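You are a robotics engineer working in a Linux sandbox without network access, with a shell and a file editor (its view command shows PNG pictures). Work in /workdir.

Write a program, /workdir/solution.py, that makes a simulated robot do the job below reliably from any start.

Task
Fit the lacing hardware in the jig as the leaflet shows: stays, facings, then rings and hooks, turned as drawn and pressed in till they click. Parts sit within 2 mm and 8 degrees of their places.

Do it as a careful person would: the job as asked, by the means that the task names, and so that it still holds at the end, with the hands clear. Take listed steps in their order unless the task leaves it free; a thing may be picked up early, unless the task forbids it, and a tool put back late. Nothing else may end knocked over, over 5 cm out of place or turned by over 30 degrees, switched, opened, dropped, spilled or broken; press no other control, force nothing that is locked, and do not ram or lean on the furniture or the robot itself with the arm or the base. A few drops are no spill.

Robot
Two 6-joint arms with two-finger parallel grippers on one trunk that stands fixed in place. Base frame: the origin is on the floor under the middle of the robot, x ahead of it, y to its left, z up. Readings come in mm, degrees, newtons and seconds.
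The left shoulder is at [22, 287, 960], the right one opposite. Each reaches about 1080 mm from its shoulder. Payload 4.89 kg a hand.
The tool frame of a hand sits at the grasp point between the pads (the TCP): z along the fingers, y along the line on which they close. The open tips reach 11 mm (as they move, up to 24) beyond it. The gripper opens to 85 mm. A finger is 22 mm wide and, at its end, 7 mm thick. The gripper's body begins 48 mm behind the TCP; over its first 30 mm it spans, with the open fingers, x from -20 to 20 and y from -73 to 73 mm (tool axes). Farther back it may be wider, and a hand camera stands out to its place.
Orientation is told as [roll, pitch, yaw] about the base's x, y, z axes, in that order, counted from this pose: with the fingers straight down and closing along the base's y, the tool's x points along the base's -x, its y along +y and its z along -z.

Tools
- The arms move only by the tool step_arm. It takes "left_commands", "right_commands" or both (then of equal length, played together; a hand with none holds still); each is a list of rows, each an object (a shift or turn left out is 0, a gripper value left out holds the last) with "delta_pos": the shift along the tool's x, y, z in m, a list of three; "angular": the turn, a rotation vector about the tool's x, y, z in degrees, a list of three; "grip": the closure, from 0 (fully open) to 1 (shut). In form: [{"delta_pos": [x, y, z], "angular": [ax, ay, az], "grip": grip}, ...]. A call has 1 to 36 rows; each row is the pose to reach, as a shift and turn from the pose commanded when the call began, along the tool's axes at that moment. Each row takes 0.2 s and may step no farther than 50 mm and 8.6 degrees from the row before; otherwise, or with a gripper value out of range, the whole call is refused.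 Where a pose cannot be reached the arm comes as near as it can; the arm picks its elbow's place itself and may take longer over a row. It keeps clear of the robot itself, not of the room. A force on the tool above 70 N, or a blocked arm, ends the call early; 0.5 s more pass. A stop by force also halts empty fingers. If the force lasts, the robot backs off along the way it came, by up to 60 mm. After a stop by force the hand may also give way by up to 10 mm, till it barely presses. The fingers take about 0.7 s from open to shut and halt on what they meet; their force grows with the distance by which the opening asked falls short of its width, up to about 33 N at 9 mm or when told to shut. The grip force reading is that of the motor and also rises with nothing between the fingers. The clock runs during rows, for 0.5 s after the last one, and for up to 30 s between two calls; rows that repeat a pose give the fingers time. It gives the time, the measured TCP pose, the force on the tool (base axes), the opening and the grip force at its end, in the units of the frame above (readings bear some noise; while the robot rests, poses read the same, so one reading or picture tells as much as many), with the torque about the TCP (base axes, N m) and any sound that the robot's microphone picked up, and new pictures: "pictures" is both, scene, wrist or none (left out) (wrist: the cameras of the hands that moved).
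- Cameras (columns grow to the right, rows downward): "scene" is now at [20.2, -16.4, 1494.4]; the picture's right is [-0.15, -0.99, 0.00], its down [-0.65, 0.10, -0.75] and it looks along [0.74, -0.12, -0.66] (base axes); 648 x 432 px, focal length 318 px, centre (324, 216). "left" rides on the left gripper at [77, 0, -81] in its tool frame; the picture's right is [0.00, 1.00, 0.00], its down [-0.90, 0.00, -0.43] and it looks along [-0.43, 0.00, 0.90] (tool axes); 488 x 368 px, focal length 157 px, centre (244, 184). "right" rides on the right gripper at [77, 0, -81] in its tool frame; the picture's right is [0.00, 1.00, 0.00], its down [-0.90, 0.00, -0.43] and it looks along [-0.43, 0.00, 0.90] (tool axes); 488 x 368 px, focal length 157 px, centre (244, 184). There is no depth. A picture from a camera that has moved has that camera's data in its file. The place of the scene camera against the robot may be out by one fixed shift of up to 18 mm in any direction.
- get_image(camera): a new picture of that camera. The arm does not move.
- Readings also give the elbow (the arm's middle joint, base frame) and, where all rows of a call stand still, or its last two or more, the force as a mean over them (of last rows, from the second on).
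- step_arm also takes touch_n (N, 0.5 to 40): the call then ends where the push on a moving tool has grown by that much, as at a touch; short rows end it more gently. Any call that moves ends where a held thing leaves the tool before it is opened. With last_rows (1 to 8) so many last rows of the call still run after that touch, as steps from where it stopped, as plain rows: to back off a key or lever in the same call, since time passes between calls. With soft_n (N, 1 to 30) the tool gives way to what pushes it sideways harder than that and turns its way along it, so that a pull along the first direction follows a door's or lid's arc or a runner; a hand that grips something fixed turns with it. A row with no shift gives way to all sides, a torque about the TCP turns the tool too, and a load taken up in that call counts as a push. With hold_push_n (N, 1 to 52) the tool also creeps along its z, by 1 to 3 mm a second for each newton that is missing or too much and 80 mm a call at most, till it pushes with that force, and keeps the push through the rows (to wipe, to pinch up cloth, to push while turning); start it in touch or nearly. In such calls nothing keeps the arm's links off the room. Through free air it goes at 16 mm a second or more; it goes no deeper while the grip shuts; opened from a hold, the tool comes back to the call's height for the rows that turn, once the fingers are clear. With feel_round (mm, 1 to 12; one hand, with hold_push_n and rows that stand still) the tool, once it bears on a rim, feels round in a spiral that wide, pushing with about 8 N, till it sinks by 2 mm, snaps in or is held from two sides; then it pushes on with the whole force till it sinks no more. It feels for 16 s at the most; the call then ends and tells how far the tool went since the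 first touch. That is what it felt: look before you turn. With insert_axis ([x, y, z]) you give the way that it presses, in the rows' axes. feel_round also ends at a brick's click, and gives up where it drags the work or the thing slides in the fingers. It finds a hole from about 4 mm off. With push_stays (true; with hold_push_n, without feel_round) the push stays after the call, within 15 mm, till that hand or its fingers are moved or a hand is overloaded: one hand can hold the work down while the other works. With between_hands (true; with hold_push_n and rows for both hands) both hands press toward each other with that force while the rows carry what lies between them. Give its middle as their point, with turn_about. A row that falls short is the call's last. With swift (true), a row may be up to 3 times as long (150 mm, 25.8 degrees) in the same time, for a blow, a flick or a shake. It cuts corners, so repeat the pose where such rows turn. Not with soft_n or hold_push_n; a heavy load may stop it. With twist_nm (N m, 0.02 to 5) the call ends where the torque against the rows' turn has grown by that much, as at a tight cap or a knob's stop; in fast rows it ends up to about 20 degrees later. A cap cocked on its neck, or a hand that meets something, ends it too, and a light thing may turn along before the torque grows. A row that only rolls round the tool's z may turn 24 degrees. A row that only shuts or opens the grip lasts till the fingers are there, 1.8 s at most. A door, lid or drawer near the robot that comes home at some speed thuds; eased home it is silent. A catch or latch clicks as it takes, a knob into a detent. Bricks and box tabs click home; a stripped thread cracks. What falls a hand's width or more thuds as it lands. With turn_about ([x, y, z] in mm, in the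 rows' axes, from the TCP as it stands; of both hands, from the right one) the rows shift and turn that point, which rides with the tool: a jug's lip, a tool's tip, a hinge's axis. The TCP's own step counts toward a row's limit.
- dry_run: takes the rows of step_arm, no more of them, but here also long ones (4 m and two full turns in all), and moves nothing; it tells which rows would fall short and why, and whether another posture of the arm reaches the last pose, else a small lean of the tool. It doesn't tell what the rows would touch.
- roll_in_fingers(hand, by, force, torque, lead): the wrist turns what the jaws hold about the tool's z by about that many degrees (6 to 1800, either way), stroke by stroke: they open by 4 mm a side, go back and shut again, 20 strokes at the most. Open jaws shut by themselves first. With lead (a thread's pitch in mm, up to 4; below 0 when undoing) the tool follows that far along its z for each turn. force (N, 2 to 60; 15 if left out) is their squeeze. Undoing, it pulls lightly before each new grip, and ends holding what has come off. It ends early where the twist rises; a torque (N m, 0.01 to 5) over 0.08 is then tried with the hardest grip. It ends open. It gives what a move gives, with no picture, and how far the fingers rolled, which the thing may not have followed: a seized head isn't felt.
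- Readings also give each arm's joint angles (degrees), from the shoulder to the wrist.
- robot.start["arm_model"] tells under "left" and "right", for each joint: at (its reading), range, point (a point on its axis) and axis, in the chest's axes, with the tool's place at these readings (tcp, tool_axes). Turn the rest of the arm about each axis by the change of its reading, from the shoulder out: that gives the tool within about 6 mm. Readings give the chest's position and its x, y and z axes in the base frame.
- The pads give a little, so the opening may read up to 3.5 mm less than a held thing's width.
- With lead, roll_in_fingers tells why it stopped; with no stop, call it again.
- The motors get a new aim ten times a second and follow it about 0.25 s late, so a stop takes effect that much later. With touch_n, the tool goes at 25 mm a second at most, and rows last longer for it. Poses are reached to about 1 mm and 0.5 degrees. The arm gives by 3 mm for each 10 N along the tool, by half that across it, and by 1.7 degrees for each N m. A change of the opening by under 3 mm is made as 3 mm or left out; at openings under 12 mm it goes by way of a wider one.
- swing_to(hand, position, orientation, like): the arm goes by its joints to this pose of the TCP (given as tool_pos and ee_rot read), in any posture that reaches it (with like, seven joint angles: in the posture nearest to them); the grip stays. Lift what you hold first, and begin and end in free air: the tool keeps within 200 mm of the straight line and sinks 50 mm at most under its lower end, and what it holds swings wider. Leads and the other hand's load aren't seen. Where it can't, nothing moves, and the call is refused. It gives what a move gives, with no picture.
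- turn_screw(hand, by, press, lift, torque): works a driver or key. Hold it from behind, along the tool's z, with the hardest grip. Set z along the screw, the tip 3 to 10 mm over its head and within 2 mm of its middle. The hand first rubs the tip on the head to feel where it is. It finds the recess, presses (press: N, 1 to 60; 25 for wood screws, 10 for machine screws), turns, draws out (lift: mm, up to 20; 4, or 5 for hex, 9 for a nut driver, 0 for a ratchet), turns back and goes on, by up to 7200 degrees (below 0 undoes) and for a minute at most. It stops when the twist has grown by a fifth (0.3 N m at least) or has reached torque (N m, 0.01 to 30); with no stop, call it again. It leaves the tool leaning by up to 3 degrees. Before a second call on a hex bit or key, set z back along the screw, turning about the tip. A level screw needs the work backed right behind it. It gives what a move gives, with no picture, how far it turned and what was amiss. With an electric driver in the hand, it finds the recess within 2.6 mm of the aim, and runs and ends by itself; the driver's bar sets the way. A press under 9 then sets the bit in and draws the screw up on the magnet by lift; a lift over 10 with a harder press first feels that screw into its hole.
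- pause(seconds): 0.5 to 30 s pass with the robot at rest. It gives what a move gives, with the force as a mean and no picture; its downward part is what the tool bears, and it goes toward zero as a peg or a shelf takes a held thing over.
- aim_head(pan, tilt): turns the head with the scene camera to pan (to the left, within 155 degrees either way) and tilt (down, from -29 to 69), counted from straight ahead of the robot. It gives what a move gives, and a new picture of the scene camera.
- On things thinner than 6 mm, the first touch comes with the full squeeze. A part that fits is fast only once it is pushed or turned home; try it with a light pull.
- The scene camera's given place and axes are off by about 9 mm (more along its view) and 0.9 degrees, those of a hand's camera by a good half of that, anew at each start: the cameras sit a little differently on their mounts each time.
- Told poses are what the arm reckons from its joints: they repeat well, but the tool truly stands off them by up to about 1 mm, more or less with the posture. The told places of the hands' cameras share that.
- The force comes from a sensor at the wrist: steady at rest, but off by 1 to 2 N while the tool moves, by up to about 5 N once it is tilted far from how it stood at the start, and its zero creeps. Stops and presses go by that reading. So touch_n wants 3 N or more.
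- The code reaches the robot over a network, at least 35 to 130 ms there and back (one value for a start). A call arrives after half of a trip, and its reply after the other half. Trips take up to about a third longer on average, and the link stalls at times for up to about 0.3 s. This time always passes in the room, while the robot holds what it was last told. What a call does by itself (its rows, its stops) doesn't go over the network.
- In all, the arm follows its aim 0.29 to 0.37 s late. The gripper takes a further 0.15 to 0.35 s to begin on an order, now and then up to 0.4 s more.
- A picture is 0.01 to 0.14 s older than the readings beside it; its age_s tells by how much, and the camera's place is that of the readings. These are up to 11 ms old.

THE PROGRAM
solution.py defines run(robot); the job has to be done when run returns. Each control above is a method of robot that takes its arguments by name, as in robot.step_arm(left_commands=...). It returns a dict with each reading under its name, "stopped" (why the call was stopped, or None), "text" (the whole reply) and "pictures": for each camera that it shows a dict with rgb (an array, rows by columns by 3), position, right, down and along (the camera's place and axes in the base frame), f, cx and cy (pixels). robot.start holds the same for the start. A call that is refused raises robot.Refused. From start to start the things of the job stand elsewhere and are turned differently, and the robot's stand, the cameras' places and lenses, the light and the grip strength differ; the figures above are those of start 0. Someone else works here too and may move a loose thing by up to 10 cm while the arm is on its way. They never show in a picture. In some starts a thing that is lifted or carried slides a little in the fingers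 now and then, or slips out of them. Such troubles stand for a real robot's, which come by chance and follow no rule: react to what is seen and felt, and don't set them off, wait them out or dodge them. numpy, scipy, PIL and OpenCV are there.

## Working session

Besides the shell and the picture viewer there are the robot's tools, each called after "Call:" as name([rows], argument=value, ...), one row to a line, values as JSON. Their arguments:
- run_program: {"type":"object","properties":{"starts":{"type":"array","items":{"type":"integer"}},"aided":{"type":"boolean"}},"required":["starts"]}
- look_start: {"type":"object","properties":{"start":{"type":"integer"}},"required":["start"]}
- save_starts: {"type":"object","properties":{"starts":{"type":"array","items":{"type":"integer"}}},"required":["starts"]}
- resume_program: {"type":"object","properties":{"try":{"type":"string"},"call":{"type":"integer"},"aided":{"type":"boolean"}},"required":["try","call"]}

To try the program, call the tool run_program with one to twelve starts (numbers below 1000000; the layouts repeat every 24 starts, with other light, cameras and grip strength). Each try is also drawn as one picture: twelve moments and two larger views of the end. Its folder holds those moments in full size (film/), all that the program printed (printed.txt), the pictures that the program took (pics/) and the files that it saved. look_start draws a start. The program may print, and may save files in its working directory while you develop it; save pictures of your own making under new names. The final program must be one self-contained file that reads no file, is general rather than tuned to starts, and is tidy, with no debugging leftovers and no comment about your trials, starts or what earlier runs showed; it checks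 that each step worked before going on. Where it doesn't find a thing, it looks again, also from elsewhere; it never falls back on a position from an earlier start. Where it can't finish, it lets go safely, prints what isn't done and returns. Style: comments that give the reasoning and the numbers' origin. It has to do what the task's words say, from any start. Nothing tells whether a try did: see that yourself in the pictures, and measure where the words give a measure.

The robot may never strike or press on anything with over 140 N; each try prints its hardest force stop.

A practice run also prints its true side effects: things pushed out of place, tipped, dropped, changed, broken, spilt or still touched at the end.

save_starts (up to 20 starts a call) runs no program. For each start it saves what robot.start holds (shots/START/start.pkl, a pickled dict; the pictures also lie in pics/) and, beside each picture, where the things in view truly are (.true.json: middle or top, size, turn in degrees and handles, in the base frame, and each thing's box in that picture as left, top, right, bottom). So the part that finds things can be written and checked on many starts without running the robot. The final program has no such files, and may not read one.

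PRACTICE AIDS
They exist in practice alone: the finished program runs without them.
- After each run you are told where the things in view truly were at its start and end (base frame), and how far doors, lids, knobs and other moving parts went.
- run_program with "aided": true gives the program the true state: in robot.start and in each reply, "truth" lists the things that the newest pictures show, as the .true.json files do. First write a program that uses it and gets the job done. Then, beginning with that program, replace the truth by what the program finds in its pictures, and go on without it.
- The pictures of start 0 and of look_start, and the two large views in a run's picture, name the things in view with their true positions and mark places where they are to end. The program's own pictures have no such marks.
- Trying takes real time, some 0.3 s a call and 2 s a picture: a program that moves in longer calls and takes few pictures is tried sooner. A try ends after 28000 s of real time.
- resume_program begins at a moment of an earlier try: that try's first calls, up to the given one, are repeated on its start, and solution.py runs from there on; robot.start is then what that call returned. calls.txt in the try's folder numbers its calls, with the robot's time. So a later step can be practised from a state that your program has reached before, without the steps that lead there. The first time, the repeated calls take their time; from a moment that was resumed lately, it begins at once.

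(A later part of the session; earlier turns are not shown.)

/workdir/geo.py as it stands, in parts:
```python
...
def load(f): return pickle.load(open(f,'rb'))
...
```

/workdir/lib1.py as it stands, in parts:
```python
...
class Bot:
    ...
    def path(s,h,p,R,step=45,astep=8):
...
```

```bash
cd /workdir && ls && ls src runs && wc -l src/*.py && cat mk.sh && cat src/a_base.py
```

```text
ba0.py
ba1.py
exp_collect.py
exp_strip.py
geo.py
lib0.py
lib1.py
mk.sh
off.py
pics
runs
shots
solution.py
src
start0
tmp
view.py
runs:
002_start1
003_start0
004_start0
006_start0
007_start0
008_start0
009_start3
009_start8
010_start0
010_start2
010_start3
010_start4
011_start0
011_start1
011_start10
011_start11
011_start2
011_start4
011_start5
011_start6
011_start7
011_start9

src:
a_base.py
b_hand.py
dev.py
y_job0.py
  311 src/a_base.py
  235 src/b_hand.py
   50 src/dev.py
   39 src/y_job0.py
  635 total
#!/bin/bash
# usage: mk.sh exp.py  -> solution.py (dev build)
cd /workdir; cat src/[a-y]_*.py src/dev.py "$@" > solution.py; python3 -c "import ast;ast.parse(open('solution.py').read())"
import itertools

import cv2
import numpy as np
from scipy.optimize import least_squares
from scipy.spatial import cKDTree
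from scipy.spatial.transform import Rotation

X, Y, Z = np.eye(3)
inv, norm = np.linalg.inv, np.linalg.norm


class Trouble(Exception):
    """A step did not work out; whoever catches this looks again or gives up."""


# ------------------------------------------------------------------ rigid motions
# Poses are 4 x 4 matrices in mm. All helpers take stacks of them as well.

def rigid(axes=np.eye(3), place=(0, 0, 0)):
    axes, place = np.asarray(axes), np.asarray(place)
    pose = np.zeros(np.broadcast_shapes(axes.shape[:-2], place.shape[:-1]) + (4, 4))
    pose[..., :3, :3], pose[..., :3, 3], pose[..., 3, 3] = axes, place, 1
    return pose


def shift(by):
    return rigid(place=by)


def turn(vector):
    """The turn by a rotation vector in degrees."""
    vector = np.asarray(vector, float)
    axes = Rotation.from_rotvec(vector.reshape(-1, 3), degrees=True).as_matrix()
    return rigid(axes.reshape(vector.shape + (3,)))


def twist(six):
    """A turn (degrees) and a shift (mm) as one pose."""
    return shift(six[..., 3:]) @ turn(six[..., :3])


def turn_of(pose):
    return Rotation.from_matrix(pose[..., :3, :3]).as_rotvec(degrees=True)


def carry(pose, points):
    return points @ np.swapaxes(pose[..., :3, :3], -1, -2) + (
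        pose[..., None, :3, 3] if np.ndim(points) > 1 else pose[..., :3, 3])


def unit(v):
    return v / np.maximum(norm(v, axis=-1, keepdims=True), 1e-9)


def dot(a, b):
    return (a * b).sum(-1)


def angle(a, b):
    return np.degrees(np.arccos(np.clip(dot(unit(a), unit(b)), -1, 1)))


def heading(degrees):
    a = np.radians(degrees)
    return np.stack([np.cos(a), np.sin(a), 0 * a], -1)


def grid(*axes):
    return np.array(list(itertools.product(*axes)), float)


def box_gap(points, boxes):
    """Distance (never overrated) from points to the nearest box; below 0 inside."""
    gap = np.full(points.shape[:-1], np.inf)
    for low, high in boxes:
        gap = np.minimum(gap, np.maximum(low - points, points - high).max(-1))
    return gap


# ------------------------------------------------------------------ the work board
# Board frame: origin on the bench under the middle of the jig, y toward TOE, z up.
# The sizes were measured on the board itself, by triangulation and by touch.

BOARD_TOP, RACK_TOP, TRAY_TOP, JIG_FLOOR, JIG_RIM = 8, 16, 19, 24, 28
BENCH_EDGE = -133
WHITE, WOOD, CREAM = (225, 225, 225), (185, 150, 105), (220, 220, 208)
STEEL, SLATE, LEATHER = (215, 215, 218), (80, 85, 90), (160, 95, 70)
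FIXTURES = [  # x from, to; y from, to; top; colour
    (BENCH_EDGE, 600, -900, 900, 0, WHITE),
    (-100, 100, -305, 355, BOARD_TOP, WOOD),
    (-80, 80, -123, 123, 13, WOOD),
    (-93, 93, -291, -145, TRAY_TOP, CREAM),
    (-72, 72, -115, 115, JIG_FLOOR, STEEL),
    (-72, 72, 60, 115, JIG_RIM, SLATE),
    (-72, 72, -115, -53, JIG_RIM, SLATE),
] + [(-100, 100, y - 4, y + 4, RACK_TOP, WOOD) for y in (169, 239, 307)]
# The rest of the bench belongs to other work: a boot, a counter and machines behind the
# board, more boots on the right, the leaflet's stand on the left. The arms stay out of it.
OTHER_WORK = [(176, 600, -180, 150, 160), (196, 600, -900, 900, 75), (300, 600, -900, 900, 330),
              (-10, 600, -900, -520, 160), (-100, 600, 378, 900, 270)]
SOLIDS, KEEP_OUT = (np.array([[(b[0], b[2], -50), (b[1], b[3], b[4])] for b in boxes], float)
                    for boxes in (FIXTURES, OTHER_WORK))

HOLE_RIM = 3.9  # all holes are 4 to 5 mm wide, so this far out lies their bright rim
TRAY_HOLES = grid(-72 + 45 * np.arange(4), -165 - 36 * np.arange(4), [TRAY_TOP])
# A row has eight holes at 24 mm from TOE on, and bends outward toward the collar.
ROW_Y, ROW_BEND, ROW_X = 84 - 24 * np.arange(8), np.array([0, 0, 0, 0, .2, 1.5, 4.2, 8.25]), 31
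RACK_Y = 242
STRIP_OUTLINE = np.array([  # of a far strip, from the line of its first holes
    (-6, 102), (8, 102), (14, 96), (14, 60), (15.2, 36), (16.6, 12), (18.5, -12), (23, -36), (35, -95),
    (29, -104), (8, -104), (1, -96), (-9, -36), (-12.3, 0), (-12.3, 96)])
STRIPS = {"stay": dict(thick=2, rack_x=23, seat=JIG_FLOOR, colour=WHITE),
          "facing": dict(thick=3, rack_x=72, seat=JIG_FLOOR + 2, colour=LEATHER)}


def row_holes(side):
    """A strip's holes in its own frame; side is -1 for the near row, 1 for the far."""
    return np.stack([side * ROW_BEND, ROW_Y, 0 * ROW_Y], -1)


def jig_holes(side, height):
    return row_holes(side) + (side * ROW_X, 0, height)


# ------------------------------------------------------------------ the arm's build

DOWN = rigid(np.diag([-1., 1., -1.]))  # fingers down, as the readings count from it
CAMERA = rigid([[0, -.9026, -.4305], [1, 0, 0], [0, -.4305, .9026]], (77, 0, -81))
# Lengths from robot.start["arm_model"], for the left arm; the right is its mirror image.
SHOULDER, SIDESTEP, UPPER_ARM, FOREARM, WRIST, TOOL = (60, 420, 960), 134, 425, 392, 100, 242


def tip_reach(width):
    """How far the fingertips stand beyond the TCP: they swing on 57.5 mm links."""
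    return 11 + np.sqrt(57.5 ** 2 - (width / 2 - 5.5) ** 2) - 44


def finger_boxes(width):
    """Both pads (22 x 7 mm) and the fingers behind them (16 x 13 mm), in the tool frame."""
    end, near = tip_reach(width), width / 2
    boxes = np.array([[(-11, near, end - 38), (11, near + 7, end)],
                      [(-8, near, end - 45), (8, near + 13, end - 6)]])
    return np.concatenate([boxes, np.sort(boxes * (1, -1, 1), axis=1)])


def finger_points(width):
    return np.concatenate([
        grid(np.linspace(low[0], high[0], 5), (low[1], high[1]), high[2] - np.array([0, 4, 9, 16, 25]))
        for low, high in finger_boxes(width)])


def hand_balls(width):
    """Knuckles, body, cable box, camera and wrist as balls: x, y, z, radius."""
    knuckles = [(0, s * y, z, r) for s in (-1, 1)
                for y, z, r in ((width / 2 + 14, tip_reach(width) - 52, 17), (48, -55, 24))]
    return np.array(knuckles + [(0, 0, -75, 36), (0, 0, -110, 42), (0, 0, -160, 46), (0, 0, -205, 52),
                                (0, 0, -TOOL, 62), (-42, 0, -95, 28), (82, 0, -92, 30)])


def wrist_frame(mirror, place, along):
    """The arm's plane and the axis of the last joint but one, for a TCP and its z."""
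    along = along * mirror
    centre = place * mirror - TOOL * along - SHOULDER
    radius = np.maximum(np.hypot(centre[..., 0], centre[..., 1]), SIDESTEP)
    outward = heading(np.degrees(np.arctan2(centre[..., 1], centre[..., 0]) + np.arcsin(SIDESTEP / radius)))
    across = np.cross(Z, outward)
    return centre, outward, across, unit(np.cross(along, across)), along


def posture(mirror, pose):
    """For poses in the base frame: the arm's stretch (mm) and its last three joints."""
    centre, outward, across, link, along = wrist_frame(mirror, pose[..., :3, 3], pose[..., :3, 2])
    end = centre - WRIST * link
    out, up = dot(end, outward), end[..., 2]
    stretch = np.hypot(out, up)
    elbow = np.arccos(np.clip((stretch ** 2 - UPPER_ARM ** 2 - FOREARM ** 2) / (2 * UPPER_ARM * FOREARM), -1, 1))
    lift = np.arctan2(out, up) - np.arctan2(FOREARM * np.sin(elbow), UPPER_ARM + FOREARM * np.cos(elbow))
    bend = np.degrees(lift + elbow + np.arctan2(link[..., 2], dot(link, outward)))
    x = pose[..., :3, 0] * mirror
    roll = np.degrees(np.arctan2(dot(x, np.cross(along, link)), -dot(x, link)))
    return stretch, bend, angle(-along, across), roll


def rolled_pose(mirror, place, along, roll):
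    """The pose at a TCP and its z in which the last joint reads roll."""
    link, z = wrist_frame(mirror, place, along)[3:]
    roll = np.radians(roll)[..., None]
    x = (np.cross(z, link) * np.sin(roll) - link * np.cos(roll)) * mirror
    return rigid(np.stack([x, np.cross(along, x), along], -1), place)


# ------------------------------------------------------------------ pictures

class View:
    """A picture with the pose of its camera (right, down, along) in the board frame."""

    CLEAR_ROWS = 196  # the fingers never reach higher in a hand camera's picture

    def __init__(self, picture, pose, tool=None):
        self.rgb = np.asarray(picture["rgb"], np.uint8)
        self.pose, self.tool, self.f = pose, tool, picture["f"]
        # OpenCV counts from the middle of the first pixel, the cameras from its corner.
        self.centre = np.array([picture["cx"], picture["cy"]]) - .5

    @property
    def eye(self):
        return self.pose[:3, 3]

    def pixels(self, points):
        local = (points - self.eye) @ self.pose[:3, :3]
        return self.centre + self.f * local[..., :2] / np.maximum(local[..., 2:], 1e-3)

    def shows(self, points, border=3, anywhere=False):
        u, v = np.moveaxis(self.pixels(points), -1, 0)
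        rows = self.rgb.shape[0] if anywhere or self.tool is None else self.CLEAR_ROWS
        return (u > border) & (u < self.rgb.shape[1] - border) & (v > border) & (v < rows - border)

    def sample(self, points, image=None):
        return lookup(self.rgb.astype(np.float32) if image is None else image, self.pixels(points))


def lookup(image, pixels):
    """Values of an image between its pixels."""
    flat = pixels.reshape(-1, 2).astype(np.float32)
    padded = np.concatenate([flat, np.zeros((-len(flat) % 1024, 2), np.float32)]).reshape(-1, 1024, 2)
    values = cv2.remap(image, padded, None, cv2.INTER_LINEAR, borderMode=cv2.BORDER_REPLICATE)
    return values.reshape((-1,) + image.shape[2:])[:len(flat)].reshape(pixels.shape[:-1] + image.shape[2:])


def plane(xs, ys, height):
    return np.stack(np.broadcast_arrays(xs[:, None], ys[None, :], height), -1).astype(float)


def match_board(view, span, yaws):
    """Where in a view the board lies, by its colours: the correlation and its pose."""
    cell = 4

    def pattern(rgb):  # brightness and warmth, less what changes slowly with the light
        both = np.dstack([rgb.mean(2), 2 * (rgb[..., 0] - rgb[..., 2])]).astype(np.float32)
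        return cv2.GaussianBlur(both, (0, 0), 1) - cv2.GaussianBlur(both, (0, 0), 6)

    xs, ys = np.arange(-120, 121, cell), np.arange(-320, 371, cell)
    drawn = np.zeros((len(xs), len(ys), 3), np.float32)
    for x0, x1, y0, y1, _, colour in FIXTURES:
        drawn[np.ix_((xs > x0) & (xs < x1), (ys > y0) & (ys < y1))] = colour
    shapes = [(s["rack_x"], RACK_Y, s["colour"]) for s in STRIPS.values()] + [(ROW_X, 0, STEEL)]
    for (x, y, colour), side in itertools.product(shapes, (-1, 1)):
        corners = ((STRIP_OUTLINE + (x, y)) * (side, 1) - (xs[0], ys[0])) / cell
        cv2.fillPoly(drawn, [np.rint(corners[:, ::-1]).astype(np.int32)], colour)
    steps = np.arange(-span, span + 1, cell)
    wide = plane(np.arange(xs[0] - span, xs[-1] + span + 1, cell),
                 np.arange(ys[0] - span, ys[-1] + span + 1, cell), TRAY_TOP)
    best = -1, None
    for yaw in yaws:
        points = carry(turn(Z * yaw), wide)
        seen = pattern(view.sample(points)) * view.shows(points)[..., None]
        fit = cv2.matchTemplate(seen, pattern(drawn), cv2.TM_CCORR_NORMED)
        i, j = np.unravel_index(fit.argmax(), fit.shape)
        if fit[i, j] > best[0]:
            best = fit[i, j], turn(Z * yaw) @ shift((steps[i], steps[j], 0))
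    return best


def darkness(seen, cell):
    """How much darker each spot of a top view is than all of the ring round it."""
    soft = cv2.GaussianBlur(seen, (0, 0), .5 / cell)
    steps = np.rint(heading(np.arange(0, 360, 30))[:, :2] * HOLE_RIM / cell).astype(int)
    around = np.min([np.roll(soft, step, (0, 1)) for step in steps], 0)
    return 1 - (soft + 1) / (around + 1), around


def find_holes(view, holes, reach, anywhere=False):
    """Looks for each hole within reach (mm) of its place; gives indices and pixels."""
    cell = .25
    steps = np.arange(-reach - 5, reach + 5.01, cell)
    patch, grey = plane(steps, steps, 0), view.rgb.astype(np.float32).mean(2)
    usable = (view.shows(holes, 6, anywhere) & (angle(view.eye - holes, Z) < 64)
              & (norm(holes - view.eye, axis=1) < 260))
    found, pixels = [], []
    for k in np.flatnonzero(usable):
        seen = view.sample(holes[k] + patch, grey)
        dark, around = darkness(seen, cell)
        peak = np.unravel_index((dark * (norm(patch, axis=-1) <= reach)).argmax(), dark.shape)
        if dark[peak] < .25:
            continue
        middle = patch[peak]
        for _ in range(3):
            weight = np.clip((1 - seen / around[peak]) / dark[peak] * 1.6 - .3, 0, 1)
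            weight *= norm(patch - middle, axis=-1) < HOLE_RIM - .3
            middle = (patch * weight[..., None]).sum((0, 1)) / weight.sum()
        if 7 < weight.sum() * cell ** 2 < 30:
            found.append(k)
            pixels.append(view.pixels(holes[k] + middle))
    return np.array(found, int), np.reshape(pixels, (-1, 2))


def fit_holes(views, pose, holes, doubt, reach=3, anywhere=False):
    """Moves a thing with holes, within its doubt (3 turns, 3 shifts), to where views show it.

    Gives the pose and the number of sightings that agree with it to 0.6 pixels.
    """
    def misses(x):
        places = carry(pose @ twist(x), holes)
        return np.concatenate([view.pixels(places[k]) - pixels for view, (k, pixels) in zip(views, found)])

    x = np.zeros(6)
    for reach, scale in ((reach, 1), (2, .2)):
        found = [find_holes(view, carry(pose @ twist(x), holes), reach, anywhere) for view in views]
        x = least_squares(lambda x: np.r_[misses(x).ravel(), .15 * x / doubt], x, loss="soft_l1", f_scale=scale).x
    return pose @ twist(x), int((norm(misses(x), axis=1) < .6).sum())
```

```bash
cd /workdir && cat src/b_hand.py src/y_job0.py src/dev.py
```

```text
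# ------------------------------------------------------------------ moving and looking

FREE = 25  # gap in transit: more than the tallest loose part (21 mm) can take up


class Hand:
    """One arm. Its methods take and give poses in the board frame."""

    def __init__(self, job, name):
        self.job, self.name = job, name
        self.mirror = np.array([1, 1 if name == "left" else -1, 1])
        self.board = rigid()  # the board in the base frame, as this arm reckons it
        self.mount = CAMERA
        self.aim = self.home = self.reading  # rows count from the commanded pose
        self.opening = 85

    def read(self, what):
        return self.job.reply[f"{self.name}_{what}"]

    @property
    def reading(self):
        roll, pitch, yaw = self.read("ee_rot")
        return shift(self.read("tool_pos")) @ turn(Z * yaw) @ turn(Y * pitch) @ turn(X * roll) @ DOWN

    @property
    def pose(self):
        return inv(self.board) @ self.aim

    @property
    def measured(self):
        return inv(self.board) @ self.reading

    def outward(self, point):
        """The compass angle from this arm's shoulder to a point."""
        way = point - carry(inv(self.board), SHOULDER * self.mirror)
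        return np.degrees(np.arctan2(way[1], way[0]))

    def reaches(self, poses, slack=0):
        """Keeps off the stretched elbow (817 mm), the straight wrist and the joints' stops."""
        stretch, bend, swing, roll = posture(self.mirror, self.board @ poses)
        return ((stretch < 803 + slack) & (stretch > 250) & (bend > -50) & (bend < 255)
                & (abs(swing - 90) < 65 + slack) & (abs(roll) < 168 + slack / 3))

    def spare(self, poses, width, margin=FREE, fingers=True):
        """By how much the hand and wrist miss the fixtures beyond a margin, and other work beyond 8 mm."""
        balls = hand_balls(width)
        if fingers:
            balls = np.vstack([balls, [(x, s * (width / 2 + 4), tip_reach(width) - z, 6)
                                       for x in (-7, 7) for s in (-1, 1) for z in (5, 20)]])
        base = self.board @ poses
        centre, _, across, link, _ = wrist_frame(self.mirror, base[..., :3, 3], base[..., :3, 2])
        # Beyond the hand come the wrist's first joint and the forearm's end, each 65 mm in radius.
        joints = np.stack([centre - WRIST * link - aside * across for aside in (0, SIDESTEP)], -2)
        centres = np.concatenate([carry(poses, balls[:, :3]),
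                                  carry(inv(self.board), (joints + SHOULDER) * self.mirror)], -2)
        gaps = np.minimum(box_gap(centres, SOLIDS) - margin, box_gap(centres, KEEP_OUT) - 8)
        return (gaps - np.r_[balls[:, 3], 65, 65]).min(-1)

    def line(self, start, end, stride=45):
        """Poses from start (left out) to end, no farther apart than a row may step."""
        start, end = self.board @ start, self.board @ end
        way, turning = end[:3, 3] - start[:3, 3], turn_of(inv(start) @ end)
        first, last = posture(self.mirror, np.array([start, end]))[3]
        count = int(max(norm(way) / stride, norm(turning) / 8)) + 1
        while True:
            part = np.arange(1, count + 1)[:, None] / count
            if norm(turning) < 30 and abs(last - first) < 90:
                poses = shift(part * way) @ start @ turn(part * turning)
            else:  # the last joint cannot wrap round, so a wide turn follows its angle
                along = unit(start[:3, 2] * (1 - part) + end[:3, 2] * part)
                poses = rolled_pose(self.mirror, start[:3, 3] + part * way, along,
                                    first + part[:, 0] * (last - first))
            steps = inv(np.concatenate([[start], poses[:-1]])) @ poses
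            if norm(turn_of(steps), axis=1).max() < 8.4:
                return list(inv(self.board) @ poses)
            count += 1

    def play(self, poses, **options):
        """Runs through poses; tells whether the call was ended early by a touch."""
        for first in range(0, len(poses), 36):
            aims = self.board @ np.array(poses[first:first + 36])
            steps = inv(self.aim) @ aims
            rows = [{"delta_pos": list(step[:3, 3] / 1000), "angular": list(turn_of(step)),
                     "grip": 1 - self.opening / 85} for step in steps]
            last = first + 36 >= len(poses)
            given = {key: value for key, value in options.items() if last or key != "pictures"}
            self.job.reply = self.job.robot.step_arm(**{self.name + "_commands": rows}, **given)
            if self.job.reply["stopped"] or "hold_push_n" in options:
                self.aim = self.reading
                self.aim[:3, :3] = aims[norm(aims[:, :3, 3] - self.aim[:3, 3], axis=1).argmin(), :3, :3]
                if "touch_n" in options or "hold_push_n" in options:
                    return True
                raise Trouble(f"the {self.name} arm was stopped: {self.job.reply['stopped']}")
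            self.aim = aims[-1]
            miss = inv(self.aim) @ self.reading
            if norm(miss[:3, 3]) > 5 or norm(turn_of(miss)) > 3:
                self.aim = self.reading
                raise Trouble(f"the {self.name} arm fell short of a pose")
            if norm(self.read("force")) < 4:
                # The arm lands within 0.5 mm of its aim, by chance. A share of each
                # miss keeps our record of the aim from drifting, without chasing that.
                self.aim = self.aim @ twist(.3 * np.r_[turn_of(miss), miss[:3, 3]])
        return False

    def move(self, *stations, stride=45, rest=0, **options):
        """Straight lines through the stations; rest rows let the arm settle."""
        poses = [self.pose]
        for station in stations:
            poses += self.line(poses[-1], station, stride)
        return self.play(poses[1:] + poses[-1:] * rest, **options)

    def route(self, end, load=0):
        """The lowest way to a pose that keeps clear; load is how far a held thing hangs out."""
        start = self.pose
        for height in min(start[2, 3], end[2, 3]) + np.array([0, 15, 30, 50, 80, 120, 170, 230, 300]):
            over = [shift(Z * max(height - pose[2, 3], 0)) @ pose for pose in (start, end)]
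            poses = np.array([over[0]] + self.line(*over, stride=15))
            if self.spare(poses, self.opening, FREE + load).min() > -2 and self.reaches(poses, 12).all():
                return [over[0]] * int(height > start[2, 3]) + [over[1]] * int(height > end[2, 3]) + [end]
        return None

    def travel(self, end, load=0, **options):
        self.job.make_way_for(self)
        stations = self.route(end, load)
        if stations is None:  # far out there is no height to spare: go by way of a nearer pose
            between = shift(-120 * heading(self.outward(end[:3, 3])) + 60 * Z) @ self.pose
            self.move(*self.route(between, load) or [])
            stations = self.route(end, load)
        if stations is None:
            raise Trouble(f"the {self.name} arm finds no clear way")
        self.move(*stations, **options)

    def creep(self, end, stride=1, touch=4):
        """A slow move that ends at a touch. It also lands more truly than a fast one."""
        return self.move(end, stride=stride, rest=1, touch_n=touch)

    def grip(self, width, **options):
        """Opens or shuts the fingers where they are; gives the opening that they reach."""
        self.opening = width
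        self.play([self.pose], **options)
        return self.read("width")

    def view(self):
        """The picture that came with the last reply."""
        return View(self.job.reply["pictures"][self.name], self.measured @ self.mount, self.measured)

    def look(self, pose=None, load=0):
        if pose is None:
            self.play([self.pose], pictures="wrist")
        else:
            self.travel(pose, load, rest=2, pictures="wrist")
        return self.view()

    def lookouts(self, target, distance, spots):
        """Free poses from which the camera has the target in sight at one of the spots."""
        out = self.outward(target)
        leans = [(0, 0)] + [(lean, side) for lean in (18, 35) for side in (0, -55, 55, -110, 110)] + [(50, 0)]
        tools = np.array([turn(-lean * heading(out + side + 90)) @ turn(Z * (out + spin)) @ DOWN
                          for lean, side in leans for spin in (0, -45, 45, -90, 90, -135, 135)])
        cameras = tools @ self.mount
        rays = carry(rigid(cameras[:, :3, :3]), unit(np.array(spots, float)))
        reach = distance * np.array([1, 1.2, 1.45, 1.75])[:, None, None, None]
        eyes = target - reach * rays
        poses = (shift(eyes - cameras[:, None, :3, 3]) @ tools[:, None]).reshape(-1, 4, 4)
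        eyes = eyes.reshape(-1, 3)
        good = self.reaches(poses) & (angle(eyes - target, Z) < 56)
        poses, eyes = poses[good], eyes[good]
        sight = target + unit(eyes - target)[:, None] * np.arange(4, 64, 4)[:, None]
        good = (self.spare(poses, self.opening) > 0) & (box_gap(sight, SOLIDS).min(1) > 2)
        return poses[good], eyes[good]

    def effort(self, poses):
        """About how many rows it takes to get to each pose."""
        roll = posture(self.mirror, self.board @ poses)[3] - posture(self.mirror, self.aim)[3]
        turning = np.hypot(roll, angle(poses[..., :3, 2], self.pose[:3, 2]))
        return np.maximum(turning / 8, norm(poses[..., :3, 3] - self.pose[:3, 3], axis=-1) / 45)

    def overhead(self, target, distance):
        """The handiest pose for a picture straight down on a point, and how awkward it is."""
        poses, eyes = self.lookouts(target, distance, [(0, -.45, 1)])
        costs = angle(eyes - target, Z) + norm(eyes - target, axis=1) / 3 + self.effort(poses)
        return (costs.min(), poses[costs.argmin()]) if len(poses) else (np.inf, None)

    def look_at(self, target, distance, others=()):
        """A close picture of a point, from as far as may be from the other views' sides."""
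        spots = grid((-.8, -.4, 0, .4, .8), (-.6, -.25), [1])
        poses, eyes = self.lookouts(target, distance, spots)
        if not len(poses):
            raise Trouble(f"the {self.name} camera cannot get near")
        apart = np.min([angle(eyes - target, view.eye - target) for view in others]
                       or [60 - angle(eyes - target, Z)], 0)
        worth = np.minimum(apart, 60) - 45 * norm(eyes - target, axis=1) / distance - 1.2 * self.effort(poses)
        return self.look(poses[worth.argmax()])

    def calibrate(self, target):
        """Finds the board and the camera's true seat, from holes seen with the wrist turned about."""
        holes = np.vstack([TRAY_HOLES, jig_holes(-1, JIG_FLOOR), jig_holes(1, JIG_FLOOR)])
        out, views = self.outward(target), []
        for lean, spin, distance in ((10, 0, 220), (10, 0, 140), (45, 0, 100), (35, 80, 110), (0, 80, 140),
                                     (0, -80, 140), (35, -80, 110)):
            poses, eyes = self.lookouts(target, distance, [(0, -.45, 1)])
            wish = turn(-lean * heading(out + 90)) @ turn(Z * (out + spin)) @ DOWN
            view = self.look(poses[(norm(turn_of(inv(wish) @ poses), axis=1)
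                                    + norm(eyes - target, axis=1) / 5).argmin()])
            if not views:  # the head camera leaves the board 40 mm in doubt, more than a hole's pitch
                self.board = self.board @ match_board(view, 60, np.arange(-6, 7, 2))[1]
            views.append((view, self.reading))
            for reach in (8, 3) if len(views) < 5 else (3,):
                count, scatter = self.fit_mount(views, holes, reach)
        if count < 50 or scatter > .5:
            raise Trouble(f"the {self.name} camera's pictures do not agree with the board")

    def fit_mount(self, views, holes, reach):
        def place(board, mount):
            for view, tool in views:
                view.pose = inv(board) @ tool @ mount

        def misses(x):
            place(board @ twist(x[:6]), CAMERA @ twist(x[6:]))
            seen = [(view.pixels(holes[k]) - pixels).ravel() for (view, _), (k, pixels) in zip(views, found)]
            return np.concatenate(seen)

        # The board lies level; the camera sits within about 6 mm and 0.6 degrees of its told place.
        doubt = np.array([.05, .05, 5, 30, 30, 10, .6, .6, .6, 6, 6, 6])
        board = shift(self.board[:3, 3]) @ turn(Z * turn_of(self.board)[2])
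        place(self.board, self.mount)
        found = [find_holes(view, holes, reach) for view, _ in views]
        x = np.zeros(12)
        for scale in (2, .3):
            x = least_squares(lambda x: np.r_[misses(x), .2 * x / doubt], x, loss="soft_l1", f_scale=scale).x
        self.board, self.mount = board @ twist(x[:6]), CAMERA @ twist(x[6:])
        left = abs(misses(x))
        return len(left) // 2, np.median(left) if len(left) else np.inf


class Job:
    def __init__(self, robot):
        self.robot, self.reply = robot, robot.start
        self.left, self.right = self.hands = Hand(self, "left"), Hand(self, "right")
        self.busy = None

    def make_way_for(self, hand):
        """Only one arm is over the board at a time."""
        other, self.busy = self.busy, hand
        if other not in (None, hand):
            self.park(other)

    def park(self, hand):
        aside = rigid(DOWN[:3, :3], (430, 480 * hand.mirror[1], 1120))
        hand.move(*hand.route(inv(hand.board) @ aside))

    def find_board(self):
        guess = shift((750, 0, 760))  # the middle of the search: ahead, at bench height
        picture = self.reply["pictures"]["scene"]
        for pan in (0, -25, 25, None):
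            camera = rigid(np.stack([picture[k] for k in ("right", "down", "along")], 1), picture["position"])
            score, found = match_board(View(picture, inv(guess) @ camera), 400, range(-30, 31, 5))
            if score > .42:
                for hand in self.hands:
                    hand.board = guess @ found
                return
            if pan is not None:
                self.reply = self.robot.aim_head(pan=pan, tilt=45)
                picture = self.reply["pictures"]["scene"]
        raise Trouble("the work board is not in sight")

    def look_down(self, target, distance=140):
        offers = [(*hand.overhead(np.array(target, float), distance), hand) for hand in self.hands]
        cost, pose, hand = min(offers, key=lambda offer: offer[0] + 10 * (offer[2] is not self.busy))
        if pose is None:
            raise Trouble("no camera can get above a place")
        return hand.look(pose)


# ---- dev only
import pickle as _pk, time as _tm, os as _os
np.set_printoptions(precision=2, suppress=True, linewidth=200)
_N = [0]
TAG = ['']
_view = Hand.view
def _saved_view(self):
    v = _view(self); _N[0] += 1
    r = {k: x for k, x in self.job.reply.items() if k not in ('pictures', 'text')}
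    _pk.dump(dict(png=cv2.imencode('.png', v.rgb)[1], f=v.f, cx=v.centre[0] + .5, cy=v.centre[1] + .5, pose=v.pose, tool=v.tool, board=self.board,
                  mount=self.mount, hand=self.name, read=r, tag=TAG[0], opening=self.opening), open(f'v{_N[0]:03d}.pkl', 'wb'))
    v.n = _N[0]
    return v
Hand.view = _saved_view
def show(h, t=''):
    r = h.job.reply
    print(f"[{r['time']:.0f}]", t, h.measured[:3, 3], 'F', h.read('force'), h.read('torque'), 'w', h.read('width'), h.read('grasp_force'), r['stopped'] and r['stopped'][:60],
          {k: v for k, v in r.items() if not k.startswith(('left', 'right', 'chest', 'head', 'time', 'text', 'pictures', 'truth', 'stopped'))})
def truth(job, hand=None):
    out = []
    B = inv((hand or job.right).board)
    for o in job.reply.get('truth') or []:
        out.append(dict(o, at=carry(B, np.array(o['centre'], float))))
    return out
def save_state(job, name):
    robot, reply = job.robot, job.reply; job.robot = job.reply = None
    st = dict(job={k: v for k, v in job.__dict__.items() if k not in ('left', 'right', 'hands', 'busy')}, busy=job.busy and job.busy.name,
              hands=[{k: v for k, v in h.__dict__.items() if k != 'job'} for h in job.hands])
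    _pk.dump(st, open(name, 'wb')); job.robot, job.reply = robot, reply
    print('STATE', name, 'time', reply['time'])
def load_state(robot, name):
    job = Job(robot); st = _pk.load(open(name, 'rb'))
    job.__dict__.update(st['job']); job.robot, job.reply = robot, robot.start
    for h, d in zip(job.hands, st['hands']): h.__dict__.update(d)
    job.busy = st['busy'] and getattr(job, st['busy'])
    return job
def six(T): return np.r_[turn_of(T), T[:3, 3]]
def start_up(robot):
    job = Job(robot)
    job.find_board()
    job.park(job.left)
    TAG[0] = 'cal'
    job.right.calibrate(np.array([0, -150, TRAY_TOP + 5.]))
    job.left.board = job.right.board
    job.left.calibrate(np.array([0, 0, JIG_FLOOR + 2.]))
    for h in job.hands: print(h.name, six(h.board), six(inv(CAMERA) @ h.mount))
    save_state(job, 'cal.pkl')
    return job
```

```bash
cd /workdir && cat off.py exp_collect.py exp_strip.py tmp/t4.py tmp/t7.py; ls runs/011_start0 | head -100 | tr '\n' ' '
```

```text
import pickle,glob,sys,time
for _f in sorted(glob.glob('/workdir/src/[a-x]_*.py')): exec(compile(open(_f).read(),_f,'exec'))
np.set_printoptions(precision=2, suppress=True, linewidth=200)
def loadv(f,cal=None):
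    d=pickle.load(open(f,'rb')); d['rgb']=cv2.imdecode(d['png'],1)
    r=d['read']; h=d['hand']; roll,pitch,yaw=r[h+'_ee_rot']
    base=shift(r[h+'_tool_pos'])@turn(Z*yaw)@turn(Y*pitch)@turn(X*roll)@DOWN
    B,M=(d['board'],d['mount']) if cal is None else cal[h]
    v=View(d,inv(B)@base@M,inv(B)@base); v.d=d; v.base=base; v.hand=h; v.tag=d['tag']; v.n=int(f[-7:-4]); v.B=B; v.M=M
    return v
def loadrun(run):
    st=pickle.load(open(f'/workdir/runs/{run}/cal.pkl','rb'))
    cal={h['name']:(h['board'],h['mount']) for h in st['hands']}
    return [loadv(f,cal) for f in sorted(glob.glob(f'/workdir/runs/{run}/v[0-9]*.pkl'))]
def crop(v,at,r=22,n=240):
    w=unit(at-v.eye); a=unit(np.cross(w,Z)+1e-6*X); b=np.cross(w,a); s=np.linspace(-r,r,n)
    P=at+s[None,:,None]*a+s[:,None,None]*b
    uv=v.pixels(P).astype(np.float32)
    im=cv2.remap(v.rgb,uv,None,cv2.INTER_CUBIC)
    def to(pts):
        d=pts-v.eye; q=d*(((at-v.eye)@w)/(d@w))[...,None]+v.eye-at
        return np.stack([q@a,q@b],-1)*(n-1)/(2*r)+(n-1)/2
    return im,to
def sheet(ims,cols,out='/workdir/tmp/v.png'):
    H=max(i.shape[0] for i in ims); W=max(i.shape[1] for i in ims); o=np.zeros((H*((len(ims)+cols-1)//cols),W*cols,3),np.uint8)
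    for k,i in enumerate(ims):
        r,c=divmod(k,cols); o[r*H:r*H+i.shape[0],c*W:c*W+i.shape[1]]=np.clip(i,0,255) if i.ndim==3 else np.clip(i,0,255)[...,None]
    cv2.imwrite(out,o[:,:,::-1])
def run(robot):
    job = start_up(robot)
    parts = {}
    TAG[0] = 'survey'
    for i, y in enumerate((135, 0, -134, -268, -400)):
        for x in (-85, 10, 110)[::1 if i % 2 else -1]:
            job.look_down((x, y, 30), 120)
            for o in truth(job):
                if 'lace ring' in o['name'] or 'hook' in o['name']:
                    if all(norm(o['at'] - p['at']) > 5 for p in parts.values()): parts[len(parts)] = o
    _pk.dump(parts, open('parts.pkl', 'wb'))
    for k, o in sorted(parts.items(), key=lambda a: a[1]['at'][1]):
        if o['tilt'] == 0 and 'ring' in o['name'] and k % 2: continue
        h = job.left if o['at'][1] + job.left.board[1, 3] > 0 else job.right
        TAG[0] = f'part{k}'; vs = []
        for i in range(3):
            try: vs.append(h.look_at(o['at'], 65, vs))
            except Trouble as e: print(e); break
    print(len(parts), 'parts', job.reply['time'])
def overhead(h, t, d=140):
    poses, eyes = h.lookouts(np.array(t, float), d, [(0, -.45, 1)])
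    return h.look(poses[(angle(eyes - t, Z) + norm(eyes - t, axis=1) / 3 + h.effort(poses)).argmin()])
def six(T): return np.r_[turn_of(T), T[:3, 3]]
def strip_test(job, kind, side):
    h = job.left; S = STRIPS[kind]; H = row_holes(side)
    at = shift((side * S['rack_x'], RACK_Y, RACK_TOP + S['thick']))
    grasp = shift((side * 1.3, 32, -S['thick'] - (1.0 if kind == 'stay' else .5) + tip_reach(28))) @ turn(Z * 90) @ DOWN
    h.opening = 38
    v = h.look(shift(Z * 40) @ at @ grasp)
    at, n = fit_holes([v], at, H, np.array([1, .3, 5, 5, 5, 1]), 6, True); print(kind, side, 'rack', six(at), n)
    h.move(shift(Z * 6) @ at @ grasp, stride=15); print('touch', h.creep(at @ grasp)); show(h, 'at')
    h.grip(0); show(h, 'grip')
    h.move(shift(Z * 30) @ h.pose, stride=10, rest=2, pictures='wrist'); v = h.view(); show(h, 'up')
    T, n = fit_holes([v], v.tool @ inv(grasp), H, np.array([3, .5, 3, 3, 3, 1]), 4, True); print('held', six(grasp @ inv(v.tool) @ T), n)
    held = inv(v.tool) @ T
    seat = shift((side * ROW_X, 0, S['seat'] + S['thick']))
    h.travel(shift(Z * 30) @ seat @ inv(held))
    h.move(shift(Z * (JIG_RIM - S['seat'] + 2.5)) @ seat @ inv(held), stride=10, rest=2, pictures='wrist'); v = h.view(); show(h, 'over')
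    T, n = fit_holes([v], v.tool @ held, H, np.array([3, .5, 3, 3, 3, 1]), 4, True); print('held', six(grasp @ inv(v.tool) @ T), n)
    held = inv(v.tool) @ T
    other = jig_holes(-side, job.top[-side])
    J, n = fit_holes([v], rigid(), other, np.array([.01, .01, .1, 1, 1, .5]), 2, True); print('jig', six(J), n)
    goal = J @ seat @ inv(held)
    h.creep(shift(Z * (JIG_RIM - S['seat'] + 1)) @ goal, stride=.5); print('miss', six(inv(seat) @ inv(J) @ h.measured @ held))
    t = h.creep(shift(Z * 1.3) @ goal, stride=.4, touch=3); print('touch', t, 'miss', six(inv(seat) @ inv(J) @ h.measured @ held)); show(h, 'down')
    v = h.look(); T, n = fit_holes([v], v.tool @ held, H, np.array([3, .5, 3, 3, 3, 1]), 4, True); print('strip', six(inv(seat) @ T), n)
    h.grip(38); show(h, 'open')
    v = h.look(); T, n = fit_holes([v], T, H, np.array([3, .5, 3, 3, 3, 1]), 8, True); print('strip', six(inv(seat) @ T), n)
    h.move(shift(Z * 30) @ h.pose, stride=10, rest=2, pictures='wrist'); v2 = h.view()
    T, n = fit_holes([v, v2], T, H, np.array([3, .5, 3, 3, 3, 3]), 8, True); print('strip', six(inv(seat) @ T), n)
    job.top[side] = S['seat'] + S['thick']
    print([(o['name'], o['at'], o['yaw'], o['tilt']) for o in truth(job, h) if 'stay' in o['name'] or 'facing' in o['name'] or 'jig' in o['name']])
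def run(robot):
    job = Job(robot); t0 = _tm.time()
    job.find_board()
    job.park(job.left)
    TAG[0] = 'cal'
    job.right.calibrate(np.array([0, -150, TRAY_TOP + 5.]))
    job.left.board = job.right.board
    job.left.calibrate(np.array([0, 0, JIG_FLOOR + 2.]))
    for h in job.hands: print(h.name, six(h.board), six(inv(CAMERA) @ h.mount))
    save_state(job, 'cal.pkl')
    job.top = {-1: JIG_FLOOR, 1: JIG_FLOOR}
    for kind in STRIPS:
        for side in (-1, 1): strip_test(job, kind, side)
    save_state(job, 'strips.pkl')
from off import *
run=sys.argv[1]; V=loadrun(run); parts=pickle.load(open(f'runs/{run}/parts.pkl','rb'))
ims=[]
for k,o in parts.items():
    for v in V:
        if v.tag==f'part{k}':
            im=crop(v,o['at'],20)[0]; cv2.putText(im,f"{k} t{o['tilt']} v{v.n}",(3,14),0,.5,(255,0,0),1); ims.append(im)
sheet(ims,8)
from off import *
ims=[]
for a in sys.argv[3:]:
    run,ns=a.split(':')
    for n in ns.split(','):
        v=loadv(f'runs/{run}/v{int(n):03d}.pkl'); im=cv2.resize(v.rgb,None,fx=float(sys.argv[1]),fy=float(sys.argv[1]),interpolation=cv2.INTER_CUBIC); cv2.putText(im,f'{run} {n}',(3,14),0,.5,(255,0,0),1); ims.append(im)
sheet(ims,int(sys.argv[2]))
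cal.pkl calls.txt film film.png parts.pkl pics printed.txt solution.py v001.pkl v002.pkl v003.pkl v004.pkl v005.pkl v006.pkl v007.pkl v008.pkl v009.pkl v010.pkl v011.pkl v012.pkl v013.pkl v014.pkl v015.pkl v016.pkl v017.pkl v018.pkl v019.pkl v020.pkl v021.pkl v022.pkl v023.pkl v024.pkl v025.pkl v026.pkl v027.pkl v028.pkl v029.pkl v030.pkl v031.pkl v032.pkl v033.pkl v034.pkl v035.pkl v036.pkl v037.pkl v038.pkl v039.pkl v040.pkl v041.pkl v042.pkl v043.pkl v044.pkl v045.pkl v046.pkl v047.pkl v048.pkl v049.pkl v050.pkl v051.pkl v052.pkl v053.pkl v054.pkl v055.pkl v056.pkl v057.pkl v058.pkl v059.pkl v060.pkl v061.pkl v062.pkl v063.pkl v064.pkl v065.pkl v066.pkl v067.pkl v068.pkl v069.pkl v070.pkl v071.pkl # notes (dev only)
```

View /workdir/start0/pics/000_scene.png

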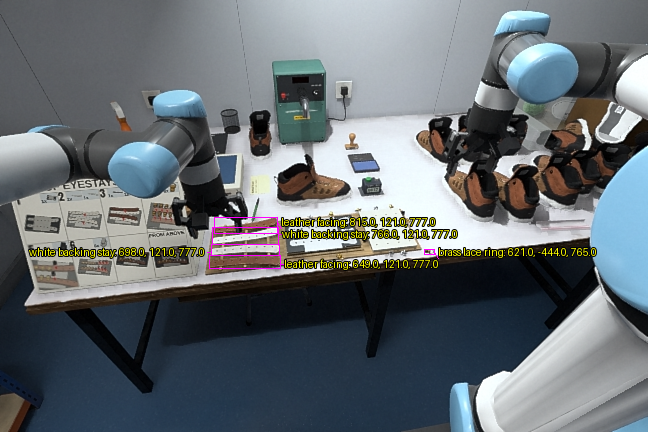

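```bash
cd /workdir && cp tmp/t4.py tmp/t4b.py && cat > tmp/t8.py <<'E'
import sys; sys.path.insert(0,'/workdir')
from off import *
import collections
for run in sorted(glob.glob('runs/011_*')):
    parts=pickle.load(open(f'{run}/parts.pkl','rb'))
    print(run)
    for k,o in parts.items(): print('  ',k,o['name'][:12],o['at'],o['yaw'],o['tilt'],o.get('size'))
    break
print(o)
E
python3 tmp/t8.py; cp tmp/t4.py t4.py; python3 t4.py 011_start0; rm t4.py
```

```text
runs/011_start0
   0 brass lace r [-98.48 -44.64   8.21] -49.0 7 [19.0, 30.0, 17.0]
   1 brass lace r [  31.76 -305.52    7.96] -25.0 7 [19.0, 30.0, 17.0]
   2 brass lace r [ 112.62 -152.44    4.98] 27.0 60 [19.0, 30.0, 17.0]
   3 brass lace r [-111.22 -324.65    5.07] 170.0 60 [19.0, 30.0, 17.0]
   4 brass lace r [101.52 -51.46   8.04] 78.0 7 [19.0, 30.0, 17.0]
   5 brass lace r [ -20.33 -201.58   18.06] -90.0 0 [19.0, 30.0, 17.0]
   6 brass lace r [ -37.21 -335.59    8.  ] -80.0 180 [19.0, 30.0, 17.0]
   7 brass lace r [ 107.73 -274.45    6.92] 97.0 12 [19.0, 30.0, 17.0]
   8 silver speed [-106.29 -244.65    7.11] 152.0 113 [12.0, 17.0, 19.0]
   9 silver speed [-107.33 -202.65    7.13] 174.0 52 [12.0, 17.0, 19.0]
   10 silver speed [94.46 24.53 14.09] -95.0 108 [12.0, 17.0, 19.0]
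   11 silver speed [  18.74 -273.54   18.99] -90.0 0 [12.0, 17.0, 19.0]
   12 silver speed [ 115.68 -215.44    8.95] -47.0 112 [12.0, 17.0, 19.0]
   13 black lockin [  69.76 -300.49   14.94] 178.0 102 [14.0, 17.0, 21.0]
   14 silver speed [-100.58   64.35   14.27] 96.0 108 [12.0, 17.0, 19.0]
{'name': 'silver speed hook', 'centre': [632.0, -55.0, 774.0], 'size': [12.0, 17.0, 19.0], 'yaw': 96.0, 'tilt': 108, 'foot_top_z': [766.0, 783.0], 'at': array([-100.58,   64.35,   14.27])}
```

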